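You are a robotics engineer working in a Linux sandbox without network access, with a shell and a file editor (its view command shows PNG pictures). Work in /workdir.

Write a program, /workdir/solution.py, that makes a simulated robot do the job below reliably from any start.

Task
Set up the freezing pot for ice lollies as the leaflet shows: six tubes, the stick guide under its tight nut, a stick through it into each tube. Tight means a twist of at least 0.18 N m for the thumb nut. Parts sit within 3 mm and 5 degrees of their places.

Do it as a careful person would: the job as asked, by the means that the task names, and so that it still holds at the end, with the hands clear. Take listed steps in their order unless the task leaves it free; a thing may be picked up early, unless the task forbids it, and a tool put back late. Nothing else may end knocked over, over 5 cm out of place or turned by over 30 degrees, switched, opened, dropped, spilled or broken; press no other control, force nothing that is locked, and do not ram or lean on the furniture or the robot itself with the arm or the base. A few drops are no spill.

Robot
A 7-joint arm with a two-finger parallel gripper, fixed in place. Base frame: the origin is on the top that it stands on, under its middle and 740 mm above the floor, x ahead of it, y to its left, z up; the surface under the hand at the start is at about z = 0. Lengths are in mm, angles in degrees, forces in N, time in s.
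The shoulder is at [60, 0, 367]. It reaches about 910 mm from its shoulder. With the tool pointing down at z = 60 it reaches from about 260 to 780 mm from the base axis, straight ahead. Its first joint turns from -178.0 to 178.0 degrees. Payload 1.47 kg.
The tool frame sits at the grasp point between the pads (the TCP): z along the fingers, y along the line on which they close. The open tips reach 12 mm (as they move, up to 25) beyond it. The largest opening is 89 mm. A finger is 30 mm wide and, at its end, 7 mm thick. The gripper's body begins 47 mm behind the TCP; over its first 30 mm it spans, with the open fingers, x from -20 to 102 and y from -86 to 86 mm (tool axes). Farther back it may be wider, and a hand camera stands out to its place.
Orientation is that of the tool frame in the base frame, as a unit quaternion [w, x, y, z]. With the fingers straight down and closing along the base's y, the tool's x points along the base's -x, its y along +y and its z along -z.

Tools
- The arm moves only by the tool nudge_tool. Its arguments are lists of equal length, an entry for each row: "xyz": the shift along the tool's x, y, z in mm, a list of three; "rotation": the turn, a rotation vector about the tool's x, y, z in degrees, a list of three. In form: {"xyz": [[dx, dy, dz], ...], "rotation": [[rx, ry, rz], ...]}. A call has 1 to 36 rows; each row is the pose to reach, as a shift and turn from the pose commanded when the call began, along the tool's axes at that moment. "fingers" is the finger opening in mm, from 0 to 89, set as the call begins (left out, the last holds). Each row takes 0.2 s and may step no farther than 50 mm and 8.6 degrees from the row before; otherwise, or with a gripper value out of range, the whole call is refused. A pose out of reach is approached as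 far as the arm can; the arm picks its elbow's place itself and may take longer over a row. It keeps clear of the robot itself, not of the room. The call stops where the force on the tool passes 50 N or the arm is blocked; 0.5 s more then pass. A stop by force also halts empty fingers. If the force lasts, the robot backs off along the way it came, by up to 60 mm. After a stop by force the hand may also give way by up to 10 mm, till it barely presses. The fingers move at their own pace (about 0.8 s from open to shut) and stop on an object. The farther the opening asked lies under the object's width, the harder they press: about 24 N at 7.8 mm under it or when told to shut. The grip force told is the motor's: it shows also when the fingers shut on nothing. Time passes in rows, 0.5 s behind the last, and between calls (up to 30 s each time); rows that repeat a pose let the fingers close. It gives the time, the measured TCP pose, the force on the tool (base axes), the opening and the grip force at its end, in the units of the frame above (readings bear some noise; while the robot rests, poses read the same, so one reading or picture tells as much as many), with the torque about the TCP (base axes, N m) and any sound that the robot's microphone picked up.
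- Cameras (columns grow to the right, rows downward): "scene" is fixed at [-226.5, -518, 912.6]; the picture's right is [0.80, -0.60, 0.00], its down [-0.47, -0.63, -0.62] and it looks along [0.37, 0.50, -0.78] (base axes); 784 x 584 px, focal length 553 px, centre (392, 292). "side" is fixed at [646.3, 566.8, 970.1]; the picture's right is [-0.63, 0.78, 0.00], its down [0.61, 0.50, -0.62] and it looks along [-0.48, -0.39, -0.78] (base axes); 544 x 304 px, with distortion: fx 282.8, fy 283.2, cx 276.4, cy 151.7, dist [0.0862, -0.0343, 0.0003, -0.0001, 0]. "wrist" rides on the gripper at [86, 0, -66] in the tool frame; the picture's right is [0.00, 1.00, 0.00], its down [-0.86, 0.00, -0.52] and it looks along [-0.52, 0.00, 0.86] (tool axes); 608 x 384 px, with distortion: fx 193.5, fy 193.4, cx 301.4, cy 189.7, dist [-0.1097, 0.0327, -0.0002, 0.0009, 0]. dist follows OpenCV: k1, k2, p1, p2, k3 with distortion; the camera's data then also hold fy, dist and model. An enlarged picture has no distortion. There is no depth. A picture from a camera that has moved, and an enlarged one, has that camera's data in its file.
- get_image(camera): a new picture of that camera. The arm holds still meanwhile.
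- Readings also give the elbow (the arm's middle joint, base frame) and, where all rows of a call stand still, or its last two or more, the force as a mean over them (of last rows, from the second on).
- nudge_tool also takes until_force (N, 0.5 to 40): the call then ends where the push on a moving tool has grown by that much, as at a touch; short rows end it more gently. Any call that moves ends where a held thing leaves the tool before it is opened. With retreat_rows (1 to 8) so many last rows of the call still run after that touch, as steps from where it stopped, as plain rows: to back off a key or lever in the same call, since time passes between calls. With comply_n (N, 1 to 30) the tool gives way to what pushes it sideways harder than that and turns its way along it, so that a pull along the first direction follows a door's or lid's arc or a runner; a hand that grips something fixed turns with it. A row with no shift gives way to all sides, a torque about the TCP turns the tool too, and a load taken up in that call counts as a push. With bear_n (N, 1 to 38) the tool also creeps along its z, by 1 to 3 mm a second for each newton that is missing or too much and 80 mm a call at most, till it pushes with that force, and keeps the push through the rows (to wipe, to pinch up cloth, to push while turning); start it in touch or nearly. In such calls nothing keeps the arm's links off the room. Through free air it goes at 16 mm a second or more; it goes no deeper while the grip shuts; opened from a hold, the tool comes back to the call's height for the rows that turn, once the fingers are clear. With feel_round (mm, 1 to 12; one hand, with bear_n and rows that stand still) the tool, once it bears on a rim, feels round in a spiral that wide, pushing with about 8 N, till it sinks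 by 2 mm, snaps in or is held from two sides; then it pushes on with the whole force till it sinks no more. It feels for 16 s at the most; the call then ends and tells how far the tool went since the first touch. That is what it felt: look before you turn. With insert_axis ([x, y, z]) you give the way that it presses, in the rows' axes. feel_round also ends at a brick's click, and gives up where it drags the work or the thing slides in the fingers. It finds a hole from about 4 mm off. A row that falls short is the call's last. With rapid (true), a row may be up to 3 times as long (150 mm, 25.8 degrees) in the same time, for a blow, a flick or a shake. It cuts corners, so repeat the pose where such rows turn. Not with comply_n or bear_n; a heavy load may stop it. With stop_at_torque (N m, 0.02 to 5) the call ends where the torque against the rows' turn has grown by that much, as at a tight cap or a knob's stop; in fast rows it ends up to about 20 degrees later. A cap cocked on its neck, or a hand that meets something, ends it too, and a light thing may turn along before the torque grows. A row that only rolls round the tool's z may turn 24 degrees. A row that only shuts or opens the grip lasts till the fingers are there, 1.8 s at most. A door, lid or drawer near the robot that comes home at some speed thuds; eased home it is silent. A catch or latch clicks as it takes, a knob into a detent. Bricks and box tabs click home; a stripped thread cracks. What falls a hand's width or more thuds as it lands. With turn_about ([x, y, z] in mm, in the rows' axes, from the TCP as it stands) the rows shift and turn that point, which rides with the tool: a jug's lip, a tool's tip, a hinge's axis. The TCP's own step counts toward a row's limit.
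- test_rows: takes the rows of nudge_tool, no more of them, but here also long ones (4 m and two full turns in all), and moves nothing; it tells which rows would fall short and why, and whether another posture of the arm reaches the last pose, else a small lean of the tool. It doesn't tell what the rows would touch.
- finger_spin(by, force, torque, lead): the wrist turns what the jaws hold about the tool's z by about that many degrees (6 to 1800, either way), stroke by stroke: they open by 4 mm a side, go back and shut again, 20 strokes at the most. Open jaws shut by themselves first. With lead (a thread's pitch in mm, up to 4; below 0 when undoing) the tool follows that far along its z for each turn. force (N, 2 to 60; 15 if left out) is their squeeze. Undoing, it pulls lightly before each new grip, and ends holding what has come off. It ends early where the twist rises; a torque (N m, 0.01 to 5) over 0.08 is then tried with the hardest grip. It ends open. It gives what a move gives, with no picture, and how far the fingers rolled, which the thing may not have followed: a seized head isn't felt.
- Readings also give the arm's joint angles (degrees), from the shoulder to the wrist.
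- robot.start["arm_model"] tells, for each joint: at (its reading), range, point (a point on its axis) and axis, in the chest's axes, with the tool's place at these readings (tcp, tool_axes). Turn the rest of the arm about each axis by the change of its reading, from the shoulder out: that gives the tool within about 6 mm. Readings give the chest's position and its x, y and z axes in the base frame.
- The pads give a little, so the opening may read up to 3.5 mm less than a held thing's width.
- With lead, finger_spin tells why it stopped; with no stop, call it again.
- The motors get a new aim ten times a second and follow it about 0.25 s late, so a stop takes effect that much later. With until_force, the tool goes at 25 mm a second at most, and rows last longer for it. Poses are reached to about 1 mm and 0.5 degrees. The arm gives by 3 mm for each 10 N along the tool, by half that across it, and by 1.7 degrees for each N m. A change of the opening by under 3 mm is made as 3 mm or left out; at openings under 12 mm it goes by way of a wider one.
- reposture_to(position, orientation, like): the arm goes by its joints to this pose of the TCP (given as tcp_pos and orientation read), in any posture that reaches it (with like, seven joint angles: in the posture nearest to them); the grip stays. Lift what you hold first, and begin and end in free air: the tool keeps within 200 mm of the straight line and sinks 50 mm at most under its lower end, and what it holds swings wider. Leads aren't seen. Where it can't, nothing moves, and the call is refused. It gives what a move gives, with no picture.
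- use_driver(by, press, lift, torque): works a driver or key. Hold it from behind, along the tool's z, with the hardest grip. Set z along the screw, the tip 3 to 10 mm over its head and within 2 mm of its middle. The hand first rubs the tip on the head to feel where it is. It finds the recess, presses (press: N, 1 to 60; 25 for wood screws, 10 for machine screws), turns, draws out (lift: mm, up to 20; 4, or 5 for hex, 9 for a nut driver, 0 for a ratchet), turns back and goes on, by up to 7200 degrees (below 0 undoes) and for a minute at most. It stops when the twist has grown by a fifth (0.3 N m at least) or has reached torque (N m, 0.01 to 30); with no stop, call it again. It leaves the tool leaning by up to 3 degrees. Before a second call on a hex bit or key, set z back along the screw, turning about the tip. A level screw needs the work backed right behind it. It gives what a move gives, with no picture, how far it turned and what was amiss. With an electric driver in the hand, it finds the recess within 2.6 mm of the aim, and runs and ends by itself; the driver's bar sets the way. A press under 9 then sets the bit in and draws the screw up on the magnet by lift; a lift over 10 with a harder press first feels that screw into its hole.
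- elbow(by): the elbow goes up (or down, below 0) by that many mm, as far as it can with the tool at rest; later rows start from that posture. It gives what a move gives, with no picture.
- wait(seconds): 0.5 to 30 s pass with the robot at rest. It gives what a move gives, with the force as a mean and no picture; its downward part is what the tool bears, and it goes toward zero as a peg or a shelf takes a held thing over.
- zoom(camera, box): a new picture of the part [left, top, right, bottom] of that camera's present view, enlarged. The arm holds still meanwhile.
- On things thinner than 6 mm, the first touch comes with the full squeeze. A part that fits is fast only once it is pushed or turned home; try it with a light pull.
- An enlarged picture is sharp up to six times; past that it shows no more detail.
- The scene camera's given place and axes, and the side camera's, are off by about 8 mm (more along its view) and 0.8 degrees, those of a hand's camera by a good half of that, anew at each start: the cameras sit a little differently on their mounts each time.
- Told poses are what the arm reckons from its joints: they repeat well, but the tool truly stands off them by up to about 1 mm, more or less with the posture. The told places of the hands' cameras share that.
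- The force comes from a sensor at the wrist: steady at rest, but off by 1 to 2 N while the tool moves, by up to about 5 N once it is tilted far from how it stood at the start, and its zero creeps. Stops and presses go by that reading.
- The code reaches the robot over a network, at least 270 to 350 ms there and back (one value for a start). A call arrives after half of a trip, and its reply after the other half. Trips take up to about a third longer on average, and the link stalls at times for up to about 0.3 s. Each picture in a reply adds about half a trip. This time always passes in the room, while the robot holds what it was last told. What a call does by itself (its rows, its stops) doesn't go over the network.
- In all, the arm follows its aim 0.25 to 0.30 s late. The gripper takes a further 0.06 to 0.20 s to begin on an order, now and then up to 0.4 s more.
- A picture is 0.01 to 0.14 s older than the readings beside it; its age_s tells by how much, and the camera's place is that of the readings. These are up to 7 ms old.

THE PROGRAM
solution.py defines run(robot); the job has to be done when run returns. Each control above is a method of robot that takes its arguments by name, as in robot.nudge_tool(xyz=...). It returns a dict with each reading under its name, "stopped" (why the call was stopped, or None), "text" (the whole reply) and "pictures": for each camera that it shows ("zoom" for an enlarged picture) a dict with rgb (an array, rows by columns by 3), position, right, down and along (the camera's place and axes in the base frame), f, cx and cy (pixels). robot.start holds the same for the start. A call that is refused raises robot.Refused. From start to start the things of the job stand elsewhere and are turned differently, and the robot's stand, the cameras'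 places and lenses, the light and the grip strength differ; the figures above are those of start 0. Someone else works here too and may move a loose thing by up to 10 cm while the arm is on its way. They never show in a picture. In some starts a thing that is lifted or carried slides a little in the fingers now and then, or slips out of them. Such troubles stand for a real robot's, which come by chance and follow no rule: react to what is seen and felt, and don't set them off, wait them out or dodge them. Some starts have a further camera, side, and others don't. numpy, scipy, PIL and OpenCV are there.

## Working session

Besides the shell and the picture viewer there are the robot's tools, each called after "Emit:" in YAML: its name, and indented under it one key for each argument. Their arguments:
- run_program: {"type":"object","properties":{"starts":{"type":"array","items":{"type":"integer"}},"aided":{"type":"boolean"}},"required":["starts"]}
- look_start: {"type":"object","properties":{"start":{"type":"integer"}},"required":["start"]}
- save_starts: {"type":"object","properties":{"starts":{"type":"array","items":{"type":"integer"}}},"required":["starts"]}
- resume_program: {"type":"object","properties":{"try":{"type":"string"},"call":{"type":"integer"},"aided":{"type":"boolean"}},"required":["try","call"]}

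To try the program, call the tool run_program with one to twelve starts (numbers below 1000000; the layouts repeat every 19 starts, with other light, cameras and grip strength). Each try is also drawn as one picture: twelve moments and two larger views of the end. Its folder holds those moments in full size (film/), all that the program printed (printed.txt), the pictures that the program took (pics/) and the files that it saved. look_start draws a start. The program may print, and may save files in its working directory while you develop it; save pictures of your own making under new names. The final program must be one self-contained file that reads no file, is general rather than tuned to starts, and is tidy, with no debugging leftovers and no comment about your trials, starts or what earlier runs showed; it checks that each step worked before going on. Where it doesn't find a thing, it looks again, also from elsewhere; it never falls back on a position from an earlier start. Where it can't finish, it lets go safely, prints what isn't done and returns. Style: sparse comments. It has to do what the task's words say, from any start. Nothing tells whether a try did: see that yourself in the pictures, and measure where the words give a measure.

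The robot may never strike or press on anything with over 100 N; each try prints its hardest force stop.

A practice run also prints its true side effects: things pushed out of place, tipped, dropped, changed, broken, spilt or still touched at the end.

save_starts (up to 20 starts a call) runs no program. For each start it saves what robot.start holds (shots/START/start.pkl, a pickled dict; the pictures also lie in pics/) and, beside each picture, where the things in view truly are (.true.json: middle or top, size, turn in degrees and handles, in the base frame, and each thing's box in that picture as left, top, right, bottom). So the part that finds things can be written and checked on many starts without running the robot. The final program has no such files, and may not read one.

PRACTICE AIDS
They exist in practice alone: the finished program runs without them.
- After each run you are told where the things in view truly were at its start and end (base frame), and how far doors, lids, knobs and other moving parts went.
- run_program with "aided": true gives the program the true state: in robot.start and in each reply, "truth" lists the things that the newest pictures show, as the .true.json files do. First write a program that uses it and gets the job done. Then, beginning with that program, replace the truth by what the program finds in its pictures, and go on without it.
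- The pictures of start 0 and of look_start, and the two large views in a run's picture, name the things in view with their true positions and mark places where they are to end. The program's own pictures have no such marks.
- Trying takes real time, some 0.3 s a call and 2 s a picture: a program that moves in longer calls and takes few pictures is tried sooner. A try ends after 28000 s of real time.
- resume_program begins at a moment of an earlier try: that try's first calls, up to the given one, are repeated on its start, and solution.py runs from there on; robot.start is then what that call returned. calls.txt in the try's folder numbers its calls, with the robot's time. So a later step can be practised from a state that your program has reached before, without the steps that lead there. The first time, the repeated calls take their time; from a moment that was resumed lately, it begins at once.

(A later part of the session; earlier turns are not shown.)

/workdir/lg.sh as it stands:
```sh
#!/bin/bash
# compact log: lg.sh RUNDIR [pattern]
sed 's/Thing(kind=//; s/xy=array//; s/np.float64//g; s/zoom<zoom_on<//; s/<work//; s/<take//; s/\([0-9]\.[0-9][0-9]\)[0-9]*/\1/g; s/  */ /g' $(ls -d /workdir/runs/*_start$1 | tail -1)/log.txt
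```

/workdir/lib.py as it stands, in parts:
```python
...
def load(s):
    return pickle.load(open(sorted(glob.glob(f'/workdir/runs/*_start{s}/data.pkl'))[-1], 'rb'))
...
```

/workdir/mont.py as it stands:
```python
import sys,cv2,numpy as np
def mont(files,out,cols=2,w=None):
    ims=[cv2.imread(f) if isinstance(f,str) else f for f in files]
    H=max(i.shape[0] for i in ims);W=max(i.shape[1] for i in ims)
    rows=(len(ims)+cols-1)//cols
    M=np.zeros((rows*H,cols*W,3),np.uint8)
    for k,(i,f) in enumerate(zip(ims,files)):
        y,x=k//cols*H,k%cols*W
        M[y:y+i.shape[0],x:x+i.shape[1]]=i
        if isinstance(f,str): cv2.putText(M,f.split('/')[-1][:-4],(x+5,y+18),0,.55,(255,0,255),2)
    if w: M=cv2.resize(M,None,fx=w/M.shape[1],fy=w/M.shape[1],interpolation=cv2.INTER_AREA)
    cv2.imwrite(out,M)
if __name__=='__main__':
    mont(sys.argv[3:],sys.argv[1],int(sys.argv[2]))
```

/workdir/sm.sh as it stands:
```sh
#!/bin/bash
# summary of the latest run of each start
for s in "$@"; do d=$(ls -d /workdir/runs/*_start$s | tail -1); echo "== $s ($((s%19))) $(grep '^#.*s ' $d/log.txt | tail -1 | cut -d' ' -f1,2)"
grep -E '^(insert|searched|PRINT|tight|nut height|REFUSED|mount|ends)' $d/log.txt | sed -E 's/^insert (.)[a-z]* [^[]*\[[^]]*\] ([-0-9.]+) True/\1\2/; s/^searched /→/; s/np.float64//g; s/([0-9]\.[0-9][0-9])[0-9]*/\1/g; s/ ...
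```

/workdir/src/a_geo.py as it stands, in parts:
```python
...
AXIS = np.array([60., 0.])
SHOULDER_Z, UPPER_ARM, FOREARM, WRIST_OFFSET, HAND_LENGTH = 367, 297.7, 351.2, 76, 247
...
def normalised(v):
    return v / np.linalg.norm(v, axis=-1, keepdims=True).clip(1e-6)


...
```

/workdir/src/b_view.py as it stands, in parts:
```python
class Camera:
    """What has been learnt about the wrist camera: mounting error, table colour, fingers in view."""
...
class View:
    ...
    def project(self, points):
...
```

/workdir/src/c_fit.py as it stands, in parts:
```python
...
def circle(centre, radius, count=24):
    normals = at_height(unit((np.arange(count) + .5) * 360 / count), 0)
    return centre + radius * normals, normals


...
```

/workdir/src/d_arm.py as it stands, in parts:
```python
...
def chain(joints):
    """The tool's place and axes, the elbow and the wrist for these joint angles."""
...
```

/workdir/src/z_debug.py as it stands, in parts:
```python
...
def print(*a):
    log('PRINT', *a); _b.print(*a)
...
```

Emit:
run_program:
  starts: [115,101,105,106,112,128,138,97]
  aided: true

```text
start 115: the program ran to its end; ended at 834 s after 402 calls; force stops 0; side effects: none; picture: runs/025_start115/film.png
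truly, at the start (base frame, mm): freezing pot middle [569.0, -61.0, 56.0], turned 34.0 degrees; lolly tube middle [462.0, -281.0, 38.0], turned -55.0 degrees; lolly tube middle [588.0, -251.0, 38.0], turned 42.0 degrees; lolly tube middle [670.0, -355.0, 38.0], turned 167.0 degrees; lolly tube middle [777.0, -46.0, 38.0], turned 4.0 degrees; lolly tube middle [527.0, -228.0, 38.0], turned 85.0 degrees; lolly tube middle [681.0, -162.0, 38.0], turned 156.0 degrees; stick guide middle [388.0, 27.0, 6.0], turned 130.0 degrees; bamboo stick middle [345.0, 321.0, 68.0], turned 166.0 degrees; bamboo stick middle [303.0, 332.0, 68.0], turned 166.0 degrees; bamboo stick middle [335.0, 277.0, 68.0], turned 166.0 degrees; bamboo stick middle [292.0, 288.0, 68.0], turned 166.0 degrees; bamboo stick middle [324.0, 234.0, 68.0], turned 166.0 degrees; bamboo stick middle [281.0, 244.0, 68.0], turned 166.0 degrees; thumb nut middle [451.0, -156.0, 7.0], turned -172.0 degrees; leaflet middle [245.0, -328.0, 133.0], turned 141.0 degrees
truly, at the end (base frame, mm): freezing pot middle [569.0, -61.0, 56.0], turned 34.0 degrees; lolly tube middle [616.0, -30.0, 46.0], turned -31.0 degrees; lolly tube middle [566.0, -5.0, 46.0], turned 15.0 degrees; lolly tube middle [620.0, -86.0, 46.0], turned -170.0 degrees; lolly tube middle [573.0, -118.0, 46.0], turned 48.0 degrees; lolly tube middle [522.0, -93.0, 46.0], turned 98.0 degrees; lolly tube middle [520.0, -37.0, 46.0], turned 157.0 degrees; stick guide middle [569.0, -62.0, 91.0], turned 93.0 degrees; bamboo stick middle [572.0, -117.0, 72.0], turned 108.0 degrees; bamboo stick middle [619.0, -87.0, 72.0], turned 108.0 degrees; bamboo stick middle [522.0, -91.0, 72.0], turned 132.0 degrees; bamboo stick middle [616.0, -30.0, 72.0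], turned 108.0 degrees; bamboo stick middle [519.0, -36.0, 72.0], turned 129.0 degrees; bamboo stick middle [566.0, -6.0, 72.0], turned 121.0 degrees; thumb nut middle [569.0, -61.0, 104.0], turned -74.0 degrees; leaflet middle [245.0, -328.0, 133.0], turned 141.0 degrees
Done.

start 101: the program ran to its end; ended at 1227 s after 639 calls; force stops 0; side effects: none; picture: runs/025_start101/film.png
truly, at the start (base frame, mm): freezing pot middle [441.0, -247.0, 56.0], turned 172.0 degrees; lolly tube middle [477.0, -533.0, 38.0], turned 123.0 degrees; lolly tube middle [196.0, -265.0, 38.0], turned -149.0 degrees; lolly tube middle [289.0, -752.0, 38.0], turned -26.0 degrees; lolly tube middle [472.0, -631.0, 38.0], turned 120.0 degrees; lolly tube middle [142.0, -383.0, 38.0], turned 99.0 degrees; lolly tube middle [285.0, -447.0, 38.0], turned -81.0 degrees; stick guide middle [215.0, -70.0, 6.0], turned 80.0 degrees; bamboo stick middle [329.0, 124.0, 68.0], turned 66.0 degrees; bamboo stick middle [346.0, 165.0, 68.0], turned 66.0 degrees; bamboo stick middle [287.0, 142.0, 68.0], turned 66.0 degrees; bamboo stick middle [305.0, 183.0, 68.0], turned 66.0 degrees; bamboo stick middle [246.0, 161.0, 68.0], turned 66.0 degrees; bamboo stick middle [264.0, 201.0, 68.0], turned 66.0 degrees; thumb nut middle [166.0, -213.0, 7.0], turned -83.0 degrees
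truly, at the end (base frame, mm): freezing pot middle [385.0, -258.0, 56.0], turned 172.0 degrees; lolly tube middle [350.0, -302.0, 46.0], turned 73.0 degrees; lolly tube middle [364.0, -205.0, 46.0], turned -127.0 degrees; lolly tube middle [441.0, -267.0, 46.0], turned -75.0 degrees; lolly tube middle [406.0, -311.0, 46.0], turned -83.0 degrees; lolly tube middle [419.0, -214.0, 46.0], turned 67.0 degrees; lolly tube middle [330.0, -249.0, 46.0], turned -57.0 degrees; stick guide middle [385.0, -258.0, 91.0], turned 111.0 degrees; bamboo stick middle [331.0, -249.0, 72.0], turned 9.0 degrees; bamboo stick middle [349.0, -302.0, 72.0], turned 11.0 degrees; bamboo stick middle [365.0, -206.0, 72.0], turned 2.0 degrees; bamboo stick middle [405.0, -311.0, 72.0], turned 2.0 degrees; bamboo stick middle [419.0, -215.0, 72.0], turned -11.0 degrees; bamboo stick middle [440.0, -266.0, 72.0], turned -19.0 degrees; thumb nut middle [385.0, -258.0, 104.0], turned -90.0 degrees; leaflet middle [-25.0, -387.0, 133.0], turned 97.0 degrees
Trouble: the pot was not seen from enough sides
Trouble: stopped in row 18: the held thing left the tool; the commanded pose is now the measured one
Trouble: a move did not arrive (stopped in row 6: the held thing left the tool; the commanded pose is now the measured one)
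Trouble: a move did not arrive (stopped in row 6: the held thing left the tool; the commanded pose is now the measured one)
Trouble: a move did not arrive (stopped in row 7: the held thing left the tool; the commanded pose is now the measured one)
Done.

start 105: the program ran to its end; ended at 901 s after 445 calls; force stops 0; side effects: none; picture: runs/025_start105/film.png
truly, at the start (base frame, mm): freezing pot middle [520.0, 47.0, 56.0], turned 31.0 degrees; lolly tube middle [625.0, 230.0, 38.0], turned 24.0 degrees; lolly tube middle [593.0, 326.0, 38.0], turned 152.0 degrees; lolly tube middle [704.0, 158.0, 38.0], turned 62.0 degrees; lolly tube middle [660.0, 436.0, 38.0], turned -55.0 degrees; lolly tube middle [373.0, 283.0, 38.0], turned 42.0 degrees; lolly tube middle [769.0, 121.0, 38.0], turned -72.0 degrees; stick guide middle [265.0, -9.0, 6.0], turned -148.0 degrees; bamboo stick middle [258.0, -212.0, 68.0], turned -109.0 degrees; bamboo stick middle [244.0, -254.0, 68.0], turned -109.0 degrees; bamboo stick middle [301.0, -227.0, 68.0], turned -109.0 degrees; bamboo stick middle [286.0, -268.0, 68.0], turned -109.0 degrees; bamboo stick middle [343.0, -242.0, 68.0], turned -109.0 degrees; bamboo stick middle [329.0, -283.0, 68.0], turned -109.0 degrees; thumb nut middle [394.0, 155.0, 7.0], turned 39.0 degrees; stick block middle [293.0, -248.0, 19.0], turned -109.0 degrees
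truly, at the end (base frame, mm): freezing pot middle [520.0, 47.0, 56.0], turned 31.0 degrees; lolly tube middle [471.0, 19.0, 46.0], turned 11.0 degrees; lolly tube middle [569.0, 20.0, 46.0], turned 139.0 degrees; lolly tube middle [470.0, 75.0, 46.0], turned 57.0 degrees; lolly tube middle [568.0, 76.0, 46.0], turned -56.0 degrees; lolly tube middle [520.0, 103.0, 46.0], turned 50.0 degrees; lolly tube middle [521.0, -9.0, 46.0], turned -50.0 degrees; stick guide middle [520.0, 47.0, 91.0], turned -89.0 degrees; bamboo stick middle [521.0, -9.0, 72.0], turned -85.0 degrees; bamboo stick middle [567.0, 77.0, 72.0], turned -40.0 degrees; bamboo stick middle [471.0, 74.0, 72.0], turned -65.0 degrees; bamboo stick middle [569.0, 20.0, 72.0], turned -53.0 degrees; bamboo stick middle [471.0, 18.0, 72.0], turned -67.0 degrees; bamboo stick middle [518.0, 103.0, 72.0], turned -65.0 degrees; thumb nut middle [520.0, 47.0, 104.0], turned 16.0 degrees; leaflet middle [778.0, -96.0, 133.0], turned -139.0 degrees
Trouble: a move did not arrive (stopped in row 4: the held thing left the tool; the commanded pose is now the measured one)
Done.

start 106: the program ran to its end; ended at 770 s after 402 calls; force stops 0; side effects: none; picture: runs/025_start106/film.png
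truly, at the start (base frame, mm): freezing pot middle [373.0, -18.0, 56.0], turned -134.0 degrees; lolly tube middle [677.0, -41.0, 38.0], turned 140.0 degrees; lolly tube middle [373.0, 346.0, 38.0], turned 9.0 degrees; lolly tube middle [536.0, 337.0, 38.0], turned 31.0 degrees; lolly tube middle [550.0, -16.0, 38.0], turned -48.0 degrees; lolly tube middle [528.0, 409.0, 38.0], turned -140.0 degrees; lolly tube middle [461.0, 128.0, 38.0], turned 141.0 degrees; stick guide middle [268.0, -235.0, 6.0], turned -134.0 degrees; bamboo stick middle [123.0, -248.0, 68.0], turned -141.0 degrees; bamboo stick middle [88.0, -276.0, 68.0], turned -141.0 degrees; bamboo stick middle [151.0, -283.0, 68.0], turned -141.0 degrees; bamboo stick middle [117.0, -311.0, 68.0], turned -141.0 degrees; bamboo stick middle [179.0, -318.0, 68.0], turned -141.0 degrees; bamboo stick middle [145.0, -346.0, 68.0], turned -141.0 degrees; thumb nut middle [352.0, 225.0, 7.0], turned -174.0 degrees; tube block middle [629.0, 233.0, 16.0], turned -135.0 degrees
truly, at the end (base frame, mm): freezing pot middle [373.0, -18.0, 56.0], turned -134.0 degrees; lolly tube middle [357.0, 36.0, 46.0], turned 92.0 degrees; lolly tube middle [389.0, -73.0, 46.0], turned -74.0 degrees; lolly tube middle [412.0, 23.0, 46.0], turned 17.0 degrees; lolly tube middle [334.0, -59.0, 46.0], turned -30.0 degrees; lolly tube middle [427.0, -31.0, 46.0], turned 177.0 degrees; lolly tube middle [319.0, -5.0, 46.0], turned 130.0 degrees; stick guide middle [373.0, -19.0, 91.0], turned -133.0 degrees; bamboo stick middle [317.0, -6.0, 72.0], turned -77.0 degrees; bamboo stick middle [388.0, -72.0, 72.0], turned -101.0 degrees; bamboo stick middle [334.0, -59.0, 72.0], turned -94.0 degrees; bamboo stick middle [410.0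, 22.0, 72.0], turned -65.0 degrees; bamboo stick middle [356.0, 35.0, 72.0], turned -75.0 degrees; bamboo stick middle [426.0, -31.0, 72.0], turned -74.0 degrees; thumb nut middle [373.0, -18.0, 104.0], turned 147.0 degrees; leaflet middle [486.0, -314.0, 133.0], turned -129.0 degrees
Done.

start 112: the program ran to its end; ended at 843 s after 411 calls; force stops 0; side effects: none; picture: runs/025_start112/film.png
truly, at the start (base frame, mm): freezing pot middle [318.0, 133.0, 56.0], turned -65.0 degrees; lolly tube middle [353.0, 340.0, 38.0], turned 153.0 degrees; lolly tube middle [461.0, 305.0, 38.0], turned -92.0 degrees; lolly tube middle [237.0, 312.0, 38.0], turned 86.0 degrees; lolly tube middle [383.0, 398.0, 38.0], turned 14.0 degrees; lolly tube middle [115.0, 429.0, 38.0], turned -106.0 degrees; lolly tube middle [107.0, 478.0, 38.0], turned 82.0 degrees; stick guide middle [348.0, -101.0, 6.0], turned -11.0 degrees; bamboo stick middle [265.0, -263.0, 68.0], turned -124.0 degrees; bamboo stick middle [240.0, -300.0, 68.0], turned -124.0 degrees; bamboo stick middle [302.0, -288.0, 68.0], turned -124.0 degrees; bamboo stick middle [278.0, -325.0, 68.0], turned -124.0 degrees; bamboo stick middle [340.0, -314.0, 68.0], turned -124.0 degrees; bamboo stick middle [315.0, -350.0, 68.0], turned -124.0 degrees; thumb nut middle [172.0, -41.0, 7.0], turned -37.0 degrees; leaflet middle [624.0, 219.0, 133.0], turned -82.0 degrees
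truly, at the end (base frame, mm): freezing pot middle [319.0, 134.0, 56.0], turned -65.0 degrees; lolly tube middle [263.0, 139.0, 46.0], turned 131.0 degrees; lolly tube middle [341.0, 82.0, 46.0], turned -79.0 degrees; lolly tube middle [285.0, 88.0, 46.0], turned 52.0 degrees; lolly tube middle [296.0, 185.0, 46.0], turned 52.0 degrees; lolly tube middle [374.0, 128.0, 46.0], turned -159.0 degrees; lolly tube middle [352.0, 179.0, 46.0], turned 49.0 degrees; stick guide middle [319.0, 134.0, 91.0], turned -6.0 degrees; bamboo stick middle [285.0, 88.0, 72.0], turned -47.0 degrees; bamboo stick middle [341.0, 82.0, 72.0], turned -58.0 degrees; bamboo stick middle [262.0, 139.0, 72.0], turned -48.0 degrees; bamboo stick middle [374.0, 128.0, 72.0], turned -47.0 degrees; bamboo stick middle [296.0, 185.0, 72.0], turned -47.0 degrees; bamboo stick middle [352.0, 179.0, 72.0], turned -47.0 degrees; thumb nut middle [319.0, 134.0, 104.0], turned -3.0 degrees; leaflet middle [624.0, 219.0, 133.0], turned -82.0 degrees
Done.

start 128: the program ran to its end; ended at 1280 s after 635 calls; force stops 0; side effects: none; picture: runs/025_start128/film.png
truly, at the start (base frame, mm): freezing pot middle [260.0, 80.0, 56.0], turned 142.0 degrees; lolly tube middle [372.0, 355.0, 38.0], turned 8.0 degrees; lolly tube middle [710.0, 330.0, 38.0], turned 157.0 degrees; lolly tube middle [525.0, 95.0, 38.0], turned 168.0 degrees; lolly tube middle [470.0, 115.0, 38.0], turned -153.0 degrees; lolly tube middle [427.0, 21.0, 38.0], turned -180.0 degrees; lolly tube middle [290.0, -101.0, 38.0], turned 83.0 degrees; stick guide middle [210.0, -208.0, 6.0], turned -123.0 degrees; bamboo stick middle [47.0, -328.0, 68.0], turned -121.0 degrees; bamboo stick middle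 [24.0, -366.0, 68.0], turned -121.0 degrees; bamboo stick middle [85.0, -352.0, 68.0], turned -121.0 degrees; bamboo stick middle [62.0, -389.0, 68.0], turned -121.0 degrees; bamboo stick middle [124.0, -375.0, 68.0], turned -121.0 degrees; bamboo stick middle [101.0, -413.0, 68.0], turned -121.0 degrees; thumb nut middle [394.0, -85.0, 7.0], turned 157.0 degrees; leaflet middle [484.0, -291.0, 133.0], turned -129.0 degrees
truly, at the end (base frame, mm): freezing pot middle [260.0, 80.0, 56.0], turned 143.0 degrees; lolly tube middle [252.0, 24.0, 46.0], turned 100.0 degrees; lolly tube middle [207.0, 58.0, 46.0], turned 30.0 degrees; lolly tube middle [215.0, 113.0, 46.0], turned 65.0 degrees; lolly tube middle [311.0, 101.0, 46.0], turned -149.0 degrees; lolly tube middle [267.0, 136.0, 46.0], turned -154.0 degrees; lolly tube middle [304.0, 45.0, 46.0], turned 105.0 degrees; stick guide middle [260.0, 79.0, 91.0], turned -38.0 degrees; bamboo stick middle [267.0, 137.0, 72.0], turned -15.0 degrees; bamboo stick middle [215.0, 113.0, 72.0], turned -132.0 degrees; bamboo stick middle [305.0, 44.0, 72.0], turned -42.0 degrees; bamboo stick middle [252.0, 23.0, 72.0], turned -151.0 degrees; bamboo stick middle [311.0, 101.0, 72.0], turned -20.0 degrees; bamboo stick middle [393.0, 425.0, 3.0], turned -39.0 degrees; thumb nut middle [260.0, 80.0, 104.0], turned 177.0 degrees; tube block middle [559.0, 233.0, 16.0], turned -135.0 degrees
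Trouble: the held thing left the tool; the commanded pose is now the measured one
Trouble: the stick cannot be brought to its place
Trouble: a move did not arrive (stopped in row 8: the held thing left the tool; the commanded pose is now the measured one)
Trouble: the stick cannot be brought to its place
Trouble: the stick cannot be brought to its place
Trouble: the stick cannot be brought to its place
Not done: put a stick in (1x)

start 138: the program ran to its end; ended at 859 s after 427 calls; force stops 0; side effects: none; picture: runs/025_start138/film.png
truly, at the start (base frame, mm): freezing pot middle [312.0, -62.0, 56.0], turned -136.0 degrees; lolly tube middle [369.0, 147.0, 38.0], turned -94.0 degrees; lolly tube middle [451.0, -2.0, 38.0], turned 83.0 degrees; lolly tube middle [394.0, 209.0, 38.0], turned -111.0 degrees; lolly tube middle [514.0, 275.0, 38.0], turned -124.0 degrees; lolly tube middle [359.0, 84.0, 38.0], turned -120.0 degrees; lolly tube middle [748.0, 88.0, 38.0], turned -129.0 degrees; stick guide middle [144.0, -166.0, 6.0], turned -130.0 degrees; bamboo stick middle [67.0, -289.0, 68.0], turned -116.0 degrees; bamboo stick middle [48.0, -328.0, 68.0], turned -116.0 degrees; bamboo stick middle [107.0, -308.0, 68.0], turned -116.0 degrees; bamboo stick middle [88.0, -348.0, 68.0], turned -116.0 degrees; bamboo stick middle [148.0, -328.0, 68.0], turned -116.0 degrees; bamboo stick middle [128.0, -368.0, 68.0], turned -116.0 degrees; thumb nut middle [520.0, 93.0, 7.0], turned -158.0 degrees; leaflet middle [626.0, -196.0, 133.0], turned -154.0 degrees
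truly, at the end (base frame, mm): freezing pot middle [312.0, -62.0, 56.0], turned -136.0 degrees; lolly tube middle [325.0, -116.0, 46.0], turned -148.0 degrees; lolly tube middle [272.0, -101.0, 46.0], turned 84.0 degrees; lolly tube middle [352.0, -24.0, 46.0], turned -131.0 degrees; lolly tube middle [367.0, -77.0, 46.0], turned -170.0 degrees; lolly tube middle [299.0, -7.0, 46.0], turned -166.0 degrees; lolly tube middle [259.0, -47.0, 46.0], turned -11.0 degrees; stick guide middle [312.0, -61.0, 91.0], turned -77.0 degrees; bamboo stick middle [324.0, -115.0, 72.0], turned -53.0 degrees; bamboo stick middle [259.0, -46.0, 72.0], turned -137.0 degrees; bamboo stick middle [299.0, -7.0, 72.0], turned -55.0 degrees; bamboo stick middle [365.0, -78.0, 72.0], turned -56.0 degrees; bamboo stick middle [271.0, -99.0, 72.0], turned -80.0 degrees; bamboo stick middle [352.0, -23.0, 72.0], turned -55.0 degrees; thumb nut middle [312.0, -62.0, 104.0], turned 174.0 degrees; leaflet middle [626.0, -196.0, 133.0], turned -154.0 degrees
Done.

start 97: the program ran to its end; ended at 1127 s after 575 calls; force stops 0; side effects: none; picture: runs/025_start97/film.png
truly, at the start (base frame, mm): freezing pot middle [536.0, -259.0, 56.0], turned -126.0 degrees; lolly tube middle [320.0, -58.0, 38.0], turned -120.0 degrees; lolly tube middle [174.0, 53.0, 13.0], turned 145.0 degrees; lolly tube middle [527.0, -48.0, 38.0], turned 96.0 degrees; lolly tube middle [545.0, 137.0, 38.0], turned -56.0 degrees; lolly tube middle [496.0, 116.0, 38.0], turned -121.0 degrees; lolly tube middle [346.0, 249.0, 38.0], turned -21.0 degrees; stick guide middle [735.0, -158.0, 6.0], turned -66.0 degrees; bamboo stick middle [647.0, -412.0, 68.0], turned -27.0 degrees; bamboo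 stick middle [686.0, -432.0, 68.0], turned -27.0 degrees; bamboo stick middle [667.0, -372.0, 68.0], turned -27.0 degrees; bamboo stick middle [706.0, -392.0, 68.0], turned -27.0 degrees; bamboo stick middle [687.0, -332.0, 68.0], turned -27.0 degrees; bamboo stick middle [727.0, -351.0, 68.0], turned -27.0 degrees; thumb nut middle [182.0, -49.0, 7.0], turned 174.0 degrees
truly, at the end (base frame, mm): freezing pot middle [535.0, -259.0, 56.0], turned -126.0 degrees; lolly tube middle [513.0, -208.0, 46.0], turned -130.0 degrees; lolly tube middle [591.0, -265.0, 46.0], turned -21.0 degrees; lolly tube middle [481.0, -253.0, 46.0], turned 77.0 degrees; lolly tube middle [569.0, -214.0, 46.0], turned -62.0 degrees; lolly tube middle [503.0, -305.0, 46.0], turned -121.0 degrees; lolly tube middle [559.0, -311.0, 46.0], turned -131.0 degrees; stick guide middle [535.0, -260.0, 91.0], turned -66.0 degrees; bamboo stick middle [502.0, -305.0, 72.0], turned -9.0 degrees; bamboo stick middle [590.0, -265.0, 72.0], turned -24.0 degrees; bamboo stick middle [511.0, -208.0, 72.0], turned -20.0 degrees; bamboo stick middle [558.0, -310.0, 72.0], turned -22.0 degrees; bamboo stick middle [480.0, -254.0, 72.0], turned -22.0 degrees; bamboo stick middle [567.0, -214.0, 72.0], turned -15.0 degrees; thumb nut middle [535.0, -259.0, 104.0], turned -175.0 degrees; stick block middle [687.0, -383.0, 19.0], turned -27.0 degrees
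Trouble: a move did not arrive (stopped in row 5: the held thing left the tool; the commanded pose is now the measured one)
Trouble: a move did not arrive (stopped in row 9: the held thing left the tool; the commanded pose is now the measured one)
Trouble: a move did not arrive (stopped in row 1: the held thing left the tool; the commanded pose is now the measured one)
Done.
```

```bash
cd /workdir && ./sm.sh 115 101 105 106 112 128 138 97; ./lg.sh 128 | grep -v "overview" | awk '/tight/{p=1} p' | cut -c1-170 | grep -E "PRINT|grip<pick|insert|covered|put_down.*grip|grip<let_go|close"| tail -60
```

```text
== 115 (1) #402 834s
cal [1. 1. 1. 1. 1.] [0.3 0.3];t12.2;→12.2;t50.8;→3.2;t0.0;t5.6;t-0.3;t0.2;g0.0;n5.6;→-0.1;tight [0.29];nut height -1.25;s0.3;s-0.2;s-0.3;s-0.1;s0.0;s0.0;PRINT Done.;
== 101 (6) #639 1226s
!! the pot was not seen from enough sides;cal [1. 1. 1. 1. 1.] [0.15 0.12];t-0.1;t-0.2;!! stopped in row 18: the held thing left the tool; the commanded pose is now the measured one;t-0.3;!! a move did not arrive (stopped in row 6: the held thing left the tool; the commanded pose is now the measur;t0.1;ends {(177.30): np.float32(2.46), (357.30): np.float32(4.92)};!! a move did not arrive (stopped in row 6: the held thing left the tool; the commanded pose is now the measur;ends {(1.44): np.float32(4.95), (181.44): np.float32(2.51)};t-0.1;!! a move did not arrive (stopped in row 7: the held thing left the tool; the commanded pose is now the measur;g0.1;n0.1;tight [0.29];nut height -1.25;s11.8;→11.3;s-0.4;s0.0;s-0.2;s-0.5;s0.5;PRINT Done.;
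== 105 (10) #445 901s
cal [1. 1. 1. 1. 1.] [0.38 0.86];t0.2;t0.8;t0.6;t-0.4;t0.6;t0.5;!! a move did not arrive (stopped in row 4: the held thing left the tool; the commanded pose is now the measur;g2.3;n4.3;→-0.4;tight [0.31];nut height -2.65;s-0.2;s-0.4;s-0.5;s-0.4;s-0.5;s-0.9;PRINT Done.;
== 106 (11) #402 770s
cal [1. 1. 1. 1. 1.] [0.2 0.29];t-0.7;t-0.8;t-0.8;t-0.4;t-0.1;t-0.2;g0.1;n0.0;tight [0.29];nut height -1.15;s0.6;s-0.2;s-0.1;s-0.3;s-0.5;s0.2;PRINT Done.;
== 112 (17) #411 843s
cal [1. 1. 1. 1. 1.] [0.33 0.25];t-0.1;t0.1;t-0.3;t-0.2;t-0.1;t-0.4;g0.4;n4.3;→0.0;tight [0.27];nut height -1.25;s-0.4;s-0.2;s-0.6;s-0.2;s-0.2;s-0.1;PRINT Done.;
== 128 (14) #635 1280s
cal [1. 1. 1. 1. 1.] [0.25 0.29];t0.2;t0.0;t-0.4;t-0.1;t-0.2;t-0.0;g-0.2;n6.0;→-0.1;tight [0.27];nut height -1.45;s0.1;s0.1;s-0.3;s-0.4;s-0.3;!! the held thing left the tool; the commanded pose is now the measured one;!! the stick cannot be brought to its place;!! a move did not arrive (stopped in row 8: the held thing left the tool; the commanded pose is now the measur;!! the stick cannot be brought to its place;!! the stick cannot be brought to its place;!! the stick cannot be brought to its place;PRINT Not done: put a stick in (1x);
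== 138 (5) #427 859s
cal [1. 1. 1. 1. 1.] [0.33 0.24];t-0.4;t-0.4;t0.0;t-0.5;t-0.1;t-0.7;g1.9;n4.6;→-0.3;tight [0.32];nut height -1.25;s-0.3;s-0.5;s-0.3;s-0.2;s-0.1;s-0.3;PRINT Done.;
== 97 (2) #575 1127s
cal [1. 1. 1. 1. 0.99] [0.13 0.13];t-0.9;t0.0;t-0.1;!! a move did not arrive (stopped in row 5: the held thing left the tool; the commanded pose is now the measur;t-0.1;t0.0;!! a move did not arrive (stopped in row 9: the held thing left the tool; the commanded pose is now the measur;ends {(40.35): np.float32(4.13), (220.35): np.float32(2.36)};!! a move did not arrive (stopped in row 1: the held thing left the tool; the commanded pose is now the measur;ends {(39.88): np.float32(4.15), (219.88): np.float32(2.32)};t0.2;g9.3;→2.5;n5.0;→-0.1;tight [0.28];nut height -1.15;s-0.3;s-0.2;s-0.2;s-0.0;s-0.2;s-0.4;PRINT Done.;
#387 771s swing<travel<look_at_pot<insert<fit_stick [345.8,-57.1,271.1,-108.4,3.5,-1.7] F[0.0,0.0,0.2] T0.0 w6.1 [-10,-30,0,154,-4,58,101] 
#388 774s swing<travel<look_at_pot<insert<fit_stick [276.9,108.3,273.0,-118.2,9.9,0.1] F[-0.2,0.2,0.2] T0.0 w6.1 [31,-36,0,157,-5,68,152] 
#389 pic66 look_at_pot<insert<fit_stick [('g pot',[260,80,56],143,0),(' tube',[267,135,46],-151,0),('stick',[267,134,72],-10,0),('stick',[277,108,210],-150,0)]
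covered 'pot', ([259.55, 78.89]), yaw=(22.73), z=0.0, slope=0.0) 0.83 1.0 0.0 [1. 0.99 1. 0. 0. 1. ]
#390 776s swing<travel<insert<fit_stick [252.1,23.4,272.6,-118.3,10.1,-0.0] F[0.0,0.3,0.1] T0.0 w6.1 [14,-52,2,165,-6,74,135] 
#391 pic67 insert<fit_stick [(' tube',[252,24,46],100,0),('stick',[252,23,210],-150,0)]
#392 778s move<insert<fit_stick [252.6,23.8,255.2,-118.3,9.9,0.1] F[0.0,0.2,0.7] T0.0 w6.1 [14,-51,2,168,-6,70,135] 
#393 785s feel<insert<fit_stick [253.0,23.5,134.6,-118.7,10.0,-0.0] F[-0.3,0.4,0.9] T0.0 w6.1 [9,-27,5,178,-9,35,140] stopped in row 32: the force on the tool changed by 
insert stick 4 [252.46 23.34] -0.3 True
#394 786s grip<let_go<insert<fit_stick [252.9,23.6,134.6,-118.7,10.0,-0.0] F[-0.2,0.2,0.2] T0.0 w18.9 [9,-27,5,178,-9,35,140] 
#395 788s move<let_go<insert<fit_stick [251.8,23.7,234.4,-118.7,9.9,0.1] F[-0.5,0.2,0.3] T0.01 w18.9 [11,-49,4,170,-5,66,135] 
covered 'pot', ([259.84, 79.04]), yaw=(22.53), z=0.0, slope=0.0) 0.79 1.0 0.0 [1. 1. 1. 0. 1. 1.]
close 'stick block', ([ 73.09, -370.62]), yaw=(58.33), z=0.0, slope=0.0) -> [ 72.64 -370.34] 58.1 0.94 0.93
#402 800s move<pick<insert [100.2,-412.2,231.5,-130.0,20.0,-0.1] F[-0.1,0.1,0.3] T0.01 w18.9 [-78,-9,-2,148,-31,32,75] 
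#403 802s move<pick<insert [100.2,-411.7,179.0,-130.0,20.0,-0.1] F[-0.3,0.2,0.3] T0.02 w18.9 [-80,0,-2,149,-41,23,85] 
#404 805s feel<pick<insert [99.7,-411.8,131.5,-130.0,20.0,-0.1] F[-0.6,0.4,0.1] T0.03 w18.9 [-79,9,-5,147,-54,17,98] 
#405 807s grip<pick<insert [100.1,-412.2,131.8,-130.0,20.2,-0.1] F[-0.3,0.2,0.5] T0.02 w6.1 [-79,9,-5,147,-54,17,97] 
#406 809s move<pick<insert [99.7,-411.7,232.3,-130.0,20.0,-0.2] F[-0.2,0.3,0.3] T0.01 w6.1 [-76,-9,-4,148,-31,32,75] 
#407 810s swing<travel<look_at_pot<insert<fit_stick [100.0,-411.0,267.0,-130.0,20.0,-0.2] F[-0.2,0.2,0.3] T0.01 w6.1 [-75,-14,-4,146,-27,38,71] 
#408 813s swing<travel<look_at_pot<insert<fit_stick [316.3,-292.3,264.9,-120.2,17.2,0.7] F[-0.3,0.3,0.4] T0.02 w6.1 [-39,-13,-2,144,-24,48,95] 
#409 815s swing<travel<look_at_pot<insert<fit_stick [412.2,-76.5,267.5,-109.3,16.8,-0.4] F[-0.1,0.2,0.3] T0.0 w6.1 [-3,-13,0,141,-19,58,117] 
#410 816s swing<travel<look_at_pot<insert<fit_stick [398.9,51.4,270.8,-103.5,18.7,0.1] F[0.4,-1.2,-0.3] T-0.02 w0.0 [19,-13,-1,140,-18,64,131] the held thing left the too
PRINT Trouble: the held thing left the tool; the commanded pose is now the measured one
covered 'pot', ([259.53, 79.01]), yaw=(22.18), z=0.0, slope=0.0) 0.72 1.0 0.0 [1. 1. 1. 0. 1. 1.]
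close 'fallen stick', ([376., 42.]), yaw=(114.89), z=0.0, slope=0.0) -> [377.66 40.21] 115.3 0.89 0.99
#445 885s grip<pick<raise_up [389.8,24.6,26.9,-55.5,0.7,0.6] F[5.5,1.0,0.9] T-0.4 w6.1 [5,24,0,155,0,0,60] 
#453 901s grip<let_go<put_down<raise_up [405.5,442.5,43.6,51.8,0.0,-0.3] F[-0.2,0.3,0.6] T-0.01 w18.9 [51,44,1,105,-2,31,2] 
close 'fallen stick', ([392.46, 425.53]), yaw=(232.0), z=0.0, slope=0.0) -> [397.88 432.3 ] 52.0 1.0 1.0
close 'fallen stick', ([397.88, 432.3 ]), yaw=(231.98), z=0.0, slope=0.0) -> [397.57 432.38] 51.9 1.0 0.99
#462 921s grip<pick<raise_up [365.4,391.3,27.3,51.9,50.0,-0.1] F[-0.1,-0.2,0.7] T0.0 w5.6 [52,58,0,138,0,-66,0] 
PRINT Trouble: the stick cannot be brought to its place
PRINT Trouble: a move did not arrive (stopped in row 8: the held thing left the tool; the commanded pose is now the measured one)
covered 'pot', ([259.31, 79.04]), yaw=(22.23), z=0.0, slope=0.0) 0.76 1.0 0.0 [1. 1. 1. 0. 1. 1.]
close 'fallen stick', ([394., 428.]), yaw=(53.61), z=0.0, slope=0.0) -> [393.27 426.31] 52.1 1.0 1.0
#502 1000s grip<pick<raise_up [393.6,426.3,25.1,52.1,-0.0,0.0] F[-0.4,0.4,0.4] T-0.01 w5.6 [52,44,0,109,-1,27,0] 
#507 1011s grip<let_go<put_down<raise_up [392.4,425.9,25.0,52.1,-0.0,0.0] F[-0.3,0.3,0.7] T-0.01 w18.9 [51,44,1,109,-2,27,1] 
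close 'fallen stick', ([392.46, 425.53]), yaw=(52.0), z=0.0, slope=0.0) -> [392.23 425.48] 52.2 1.0 1.0
close 'fallen stick', ([392.23, 425.48]), yaw=(232.01), z=0.0, slope=0.0) -> [391.77 425.26] 52.1 1.0 0.99
#516 1030s grip<pick<raise_up [360.3,387.5,27.2,52.2,50.5,0.0] F[0.2,0.1,1.1] T-0.02 w5.6 [51,58,1,138,0,-68,-1] [('the forearm leant on something,up to 10 N','')]
PRINT Trouble: the stick cannot be brought to its place
#522 1045s grip<let_go<lay_stick_down<back_off [360.3,384.4,27.6,52.1,50.0,0.1] F[-0.6,0.5,1.2] T-0.04 w18.9 [51,58,1,139,0,-67,-1] 
covered 'pot', ([259.51, 78.97]), yaw=(22.16), z=0.0, slope=0.0) 0.8 1.0 0.0 [1. 0.87 1. 0. 1. 1. ]
close 'fallen stick', ([390., 422.]), yaw=(49.78), z=0.0, slope=0.0) -> [391.91 423.59] 51.5 1.0 1.0
#558 1115s grip<pick<raise_up [391.9,424.5,25.0,51.4,-0.2,0.2] F[0.0,0.8,0.8] T-0.01 w5.6 [50,44,2,110,-3,27,2] 
#563 1126s grip<let_go<put_down<raise_up [392.1,425.8,25.3,52.0,-0.2,0.2] F[-0.3,0.8,0.8] T0.0 w18.9 [52,44,0,109,0,27,0] 
close 'fallen stick', ([392.46, 425.53]), yaw=(52.0), z=0.0, slope=0.0) -> [391.79 425.4 ] 51.9 1.0 1.0
close 'fallen stick', ([391.79, 425.4 ]), yaw=(232.04), z=0.0, slope=0.0) -> [391.34 425.17] 51.9 1.0 0.99
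#572 1146s grip<pick<raise_up [359.9,384.8,27.2,51.6,50.0,0.2] F[-0.1,-0.1,0.7] T-0.02 w5.6 [52,58,0,139,0,-67,0] 
PRINT Trouble: the stick cannot be brought to its place
#578 1160s grip<let_go<lay_stick_down<back_off [360.5,385.0,27.6,52.1,50.0,0.1] F[-0.3,0.3,1.0] T-0.03 w18.9 [51,58,1,139,0,-67,-1] 
covered 'pot', ([259.46, 79.15]), yaw=(22.18), z=0.0, slope=0.0) 0.78 1.0 0.0 [1. 0.86 1. 0. 1. 1. ]
close 'fallen stick', ([392., 426.]), yaw=(53.61), z=0.0, slope=0.0) -> [392.3 426.01] 52.5 1.0 1.0
#614 1231s grip<pick<raise_up [392.6,426.3,25.3,52.1,-0.0,0.3] F[0.0,0.7,0.7] T-0.01 w5.6 [51,44,1,109,-1,27,0] 
#619 1242s grip<let_go<put_down<raise_up [392.7,426.1,25.1,52.1,-0.0,0.3] F[-0.5,0.8,0.7] T-0.01 w18.9 [50,44,2,109,-2,27,1] 
close 'fallen stick', ([392.46, 425.53]), yaw=(52.0), z=0.0, slope=0.0) -> [392.08 425.95] 52.2 1.0 1.0
close 'fallen stick', ([392.08, 425.95]), yaw=(232.05), z=0.0, slope=0.0) -> [391.47 425.59] 52.3 1.0 0.99
#628 1262s grip<pick<raise_up [360.0,384.7,28.1,52.7,49.7,-0.5] F[-0.3,0.2,0.8] T-0.02 w6.1 [52,58,0,139,0,-67,0] [('the forearm leant on something,up to 8 N','')]
PRINT Trouble: the stick cannot be brought to its place
#634 1278s grip<let_go<lay_stick_down<back_off [360.5,384.8,27.8,52.1,50.1,0.0] F[-0.2,0.2,0.3] T-0.04 w18.9 [52,58,0,139,0,-67,0] 
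PRINT Not done: put a stick in (1x)
```

```bash
cd /workdir && grep -l "leant" runs/*/log.txt; grep -h "leant" runs/*/log.txt | cut -c1-220 | head -20; grep -h "grip<pick<raise_up" runs/*/log.txt | grep -E ",(49|50|51)\.[0-9],[-0-9.]+\] F" | cut -c1-150; grep -ho "\[('[^']*'" runs/0[12]*/log.txt | grep -v -E "tube|stick|pot|nut|guide|block|aflet" | sort | uniq -c | sort -rn | head -20; python -c "
from lib import *
for j in [51,58,1,138,0,-68,-1],[52,58,0,139,0,-67,0]:
    print(chain(np.array(j,float))[2:], chain(np.array(j,float))[0])"
```

```text
runs/025_start128/log.txt
#515 1029s feel<pick<raise_up<take [360.5,386.6,27.3,52.1,50.2,-0.0] F[-0.2,-0.4,1.0] T-0.03 w28.0 [51,58,1,139,0,-67,-1]  [('the forearm leant on something,up to 13 N','')]
#516 1030s grip<pick<raise_up<take [360.3,387.5,27.2,52.2,50.5,0.0] F[0.2,0.1,1.1] T-0.02 w5.6 [51,58,1,138,0,-68,-1]  [('the forearm leant on something,up to 10 N','')]
#517 1032s move<pick<raise_up<take [359.7,385.0,125.7,52.1,50.2,-0.0] F[-0.1,0.1,0.5] T-0.04 w5.6 [50,36,2,151,0,-57,-1]  [('the forearm leant on something,up to 9 N','')]
#627 1261s feel<pick<raise_up<take [359.9,386.3,27.5,52.0,50.1,0.2] F[-0.1,0.0,0.4] T-0.02 w28.0 [52,58,0,139,0,-67,0] stopped in row 20: the force on the tool changed by as much  [('the forearm leant on something,up to 
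#628 1262s grip<pick<raise_up<take [360.0,384.7,28.1,52.7,49.7,-0.5] F[-0.3,0.2,0.8] T-0.02 w6.1 [52,58,0,139,0,-67,0]  [('the forearm leant on something,up to 8 N','')]
#200 384s grip<pick<raise_up<take [381.2,267.0,131.8,43.4,49.8,-0.1] F[-0.1,-0.1,-0.2] T-0.02 w48.4 [35,33,1,163,-6,-66,-3]  
#205 392s grip<pick<raise_up<take [388.3,277.6,30.8,38.4,49.9,0.1] F[0.4,-0.2,0.0] T0.04 w25.4 [39,59,2,148,3,-77,-1]  
#271 518s grip<pick<raise_up<take [383.8,269.4,131.8,43.3,49.9,-0.3] F[0.1,-0.4,-0.5] T0.04 w48.0 [37,33,-1,163,-6,-66,-2]  
#276 528s grip<pick<raise_up<take [388.9,279.2,31.1,37.9,50.2,0.3] F[-0.2,0.3,-0.1] T-0.02 w25.4 [40,59,2,148,3,-77,0]  
#342 654s grip<pick<raise_up<take [383.6,271.7,132.1,36.2,49.9,-0.1] F[-0.3,0.3,-0.1] T-0.06 w48.4 [44,33,1,163,7,-66,2]  
#347 663s grip<pick<raise_up<take [388.8,279.7,30.7,38.2,49.8,0.3] F[-0.3,0.3,-0.4] T-0.04 w25.4 [42,59,0,148,2,-76,1]  
#162 316s grip<pick<raise_up<take [382.4,271.2,30.8,40.3,50.1,0.0] F[0.4,-0.8,0.0] T0.14 w25.2 [39,60,0,149,0,-79,-1]  
#273 464s grip<pick<raise_up<take [378.7,269.2,32.3,41.6,50.0,-0.0] F[1.0,0.5,1.3] T0.06 w25.3 [38,60,1,150,-2,-79,-2]  
#209 371s grip<pick<raise_up<take [364.2,292.8,31.3,43.3,50.1,0.2] F[0.0,-0.5,0.2] T0.05 w25.2 [45,60,0,149,0,-79,1]  
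#634 1144s grip<pick<raise_up<take [272.7,-432.2,32.1,-65.1,50.5,-0.2] F[0.4,-0.3,5.0] T-0.01 w0.0 [-62,58,0,140,2,-69,1]  
#635 1146s grip<pick<raise_up<take [272.7,-432.1,32.2,-65.1,50.7,-0.2] F[0.5,-0.1,0.3] T-0.02 w28.0 [-62,58,0,140,2,-69,1]  
#692 1247s grip<pick<raise_up<take [274.5,-438.2,28.8,-63.9,49.7,-0.4] F[0.2,-0.3,0.3] T0.02 w5.6 [-62,57,-1,139,0,-66,1]  
#258 461s grip<pick<raise_up<take [447.3,-52.1,31.5,-7.8,50.1,0.1] F[-0.1,0.1,0.0] T-0.01 w25.2 [-8,62,1,152,0,-85,-1]  
#359 641s grip<pick<raise_up<take [450.0,-52.3,31.4,-8.0,50.2,0.1] F[0.0,0.4,-0.1] T-0.03 w25.2 [-7,62,0,152,0,-84,0]  
#416 746s grip<pick<raise_up<take [369.9,331.0,31.3,48.0,50.0,-0.1] F[0.5,-0.3,-0.2] T0.06 w25.2 [45,58,1,145,-1,-73,-2]  
#193 354s grip<pick<raise_up<take [382.7,271.6,31.6,39.7,49.8,0.0] F[-0.3,0.4,0.5] T-0.05 w25.1 [40,59,1,149,1,-78,-1]  
#252 471s grip<pick<raise_up<take [383.2,270.6,30.9,39.2,50.4,-0.3] F[-0.2,0.5,0.5] T-0.05 w25.1 [40,60,0,149,1,-79,0]  
#307 608s grip<pick<raise_up<take [498.4,194.2,31.9,24.0,50.1,-0.1] F[-1.2,-1.1,-0.5] T0.03 w25.2 [24,57,0,141,0,-68,0]  [('stops so far','1,the harde
#388 769s grip<pick<raise_up<take [536.9,174.9,30.6,19.2,50.0,-0.1] F[-1.6,-1.6,-1.3] T0.13 w25.5 [21,57,0,136,1,-63,1]  [('stops so far','1,the harde
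#514 1034s grip<pick<raise_up<take [544.0,160.9,31.6,19.1,50.1,0.2] F[-1.7,-1.9,-0.5] T0.13 w26.0 [17,57,0,136,-1,-63,-1]  [('stops so far','2,the har
#257 467s grip<pick<raise_up<take [451.5,-29.8,31.1,-3.1,50.3,0.5] F[0.1,-0.5,-0.3] T0.07 w26.0 [-6,62,0,152,-3,-84,-2]  
#313 572s grip<pick<raise_up<take [451.2,1.3,30.9,1.5,50.1,-0.2] F[0.3,-0.4,-0.2] T0.04 w25.2 [-1,62,0,152,-2,-85,-1]  
#462 921s grip<pick<raise_up<take [365.4,391.3,27.3,51.9,50.0,-0.1] F[-0.1,-0.2,0.7] T0.0 w5.6 [52,58,0,138,0,-66,0]  
#516 1030s grip<pick<raise_up<take [360.3,387.5,27.2,52.2,50.5,0.0] F[0.2,0.1,1.1] T-0.02 w5.6 [51,58,1,138,0,-68,-1]  [('the forearm leant on somethi
#572 1146s grip<pick<raise_up<take [359.9,384.8,27.2,51.6,50.0,0.2] F[-0.1,-0.1,0.7] T-0.02 w5.6 [52,58,0,139,0,-67,0]  
#628 1262s grip<pick<raise_up<take [360.0,384.7,28.1,52.7,49.7,-0.5] F[-0.3,0.2,0.8] T-0.02 w6.1 [52,58,0,139,0,-67,0]  [('the forearm leant on someth
#236 441s grip<pick<raise_up<take [401.7,250.3,31.8,40.7,50.0,-0.4] F[-1.1,0.2,1.4] T-0.08 w25.5 [31,59,1,149,-6,-78,-5]  
#298 553s grip<pick<raise_up<take [381.9,272.7,31.4,40.3,49.9,0.3] F[-0.8,0.2,1.3] T-0.06 w25.5 [39,59,1,149,0,-78,-1]  
    303 [('stops so far'
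     77 [('mean force'
     17 [('the tool went since the first touch'
     11 [('out of reach,approached as far as the arm can'
      6 [('out of reach, approached as far as the arm can'
      5 [('heard'
      2 [('the forearm leant on something,up to 10 N'
      1 [('the forearm leant on something,up to 9 N'
      1 [('the forearm leant on something,up to 8 N'
      1 [('the forearm leant on something,up to 13 N'
(array([233.17, 215.3 , 477.75]), array([216.73, 202.96, 127.19])) [365.86 392.83  35.04]
(array([230.11, 217.73, 477.74]), array([214.08, 197.22, 127.55])) [360.65 384.82  27.  ]
```

```bash
cd /workdir && sed -n '/^#51[2-7] /p' runs/025_start128/log.txt | cut -c1-230; ls runs/025_start128/film; grep -n "516\b" runs/025_start128/calls.txt | head -3 | cut -c1-600
```

```text
#512 pic93 zoom<zoom_on<look_at<hover<pick [('stick',[393,426,3],-38,90)]
#513 1022s move<pick<raise_up<take [360.4,384.5,129.5,51.9,49.9,0.1] F[-0.1,0.1,0.4] T-0.02 w28.0 [52,34,1,152,0,-56,0]  
#514 1024s move<pick<raise_up<take [359.6,383.6,53.1,51.9,49.9,0.1] F[-0.1,-0.1,0.4] T-0.01 w28.0 [51,52,1,143,0,-65,-1]  
#515 1029s feel<pick<raise_up<take [360.5,386.6,27.3,52.1,50.2,-0.0] F[-0.2,-0.4,1.0] T-0.03 w28.0 [51,58,1,139,0,-67,-1]  [('the forearm leant on something,up to 13 N','')]
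#516 1030s grip<pick<raise_up<take [360.3,387.5,27.2,52.2,50.5,0.0] F[0.2,0.1,1.1] T-0.02 w5.6 [51,58,1,138,0,-68,-1]  [('the forearm leant on something,up to 10 N','')]
#517 1032s move<pick<raise_up<take [359.7,385.0,125.7,52.1,50.2,-0.0] F[-0.1,0.1,0.5] T-0.04 w5.6 [50,36,2,151,0,-57,-1]  [('the forearm leant on something,up to 9 N','')]
00_0s.png
01_38s.png
02_86s.png
03_131s.png
04_191s.png
05_303s.png
06_421s.png
07_642s.png
08_754s.png
09_884s.png
10_1097s.png
11_1280s.png
260:260 516.9 s nudge_tool
516:516 1030.3 s nudge_tool
```

```bash
cd /workdir && cat > t35.py <<'E'
from lib import *
def frames(joints):
    offsets = [(0, 0, 0), (0, 0, 0), (0, 0, 293), (52.5, 0, 0), (-77.5, 0, 342.5), (0, 0, 0), (-76, 0, 97)]
    turns = Rotation.from_rotvec(np.eye(3)[[2, 1, 2, 1, 2, 1, 2]] * np.array(joints)[:, None], degrees=True).as_matrix()
    points, axes, A = [np.r_[AXIS, SHOULDER_Z]], np.eye(3), []
    for offset, turn in zip(offsets, turns):
        points.append(points[-1] + axes @ offset); axes = axes @ turn; A.append(axes)
    return points[1:],A
cands=[]
for s in range(39):
    st=pickle.load(open(f'shots/{s}/start.pkl','rb')); P,A=frames(np.array(st['joint angles']))
    for c in 'scene','side':
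        if c not in st['pictures']: continue
        v=View(st['pictures'][c],Camera()); u=v.project(P[5]); h,w=v.rgb.shape[:2]
        if 60<u[0]<w-60 and 50<u[1]<h-50:
            d=normalised(P[5]-v.told[0]); cands.append((s,c,abs(d@A[4][:,1]),v,P,A))
print([(s,c,round(x,2)) for s,c,x,*_ in cands])
ims=[]
for s,c,x,v,P,A in sorted(cands,key=lambda t:t[2])[:6]:
    k=3; im=cv2.resize(v.rgb[...,::-1].astype('u1'),None,fx=k,fy=k,interpolation=cv2.INTER_CUBIC)
    px=lambda p:tuple(int(a) for a in (v.project(p)+.5)*k)
    for t in range(-120,121,30): cv2.circle(im,px(P[5]+t*A[4][:,1]),4 if t else 7,(0,0,255) if t>0 else (255,0,0),-1)
    for f in np.linspace(0,1,7):
        p=P[5]+f*(P[3]-P[5]); cv2.circle(im,px(p),int(55*v.focal[0]/((p-v.told[0])@v.told[1][:,2])*k),(0,200,0),1)
    u=px(P[5]); im=cv2.copyMakeBorder(im,600,600,600,600,0); r=int(230*v.focal[0]/np.linalg.norm(P[5]-v.told[0])*k); r=min(r,600)
    ims.append(cv2.resize(im[u[1]+600-r:u[1]+600+r,u[0]+600-r:u[0]+600+r],(500,500)))
mont(ims,'/tmp/a.png',3)
E
python t35.py
```

```text
[(0, 'scene', np.float64(0.83)), (2, 'scene', np.float64(0.16)), (2, 'side', np.float64(0.02)), (3, 'side', np.float64(0.58)), (4, 'side', np.float64(0.37)), (7, 'scene', np.float64(0.84)), (10, 'side', np.float64(0.48)), (12, 'side', np.float64(0.22)), (14, 'side', np.float64(0.9)), (18, 'side', np.float64(0.6)), (19, 'scene', np.float64(0.76)), (19, 'side', np.float64(0.31)), (21, 'side', np.float64(0.28)), (22, 'scene', np.float64(0.61)), (24, 'side', np.float64(0.33)), (28, 'side', np.float64(0.91)), (32, 'side', np.float64(0.8))]
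```

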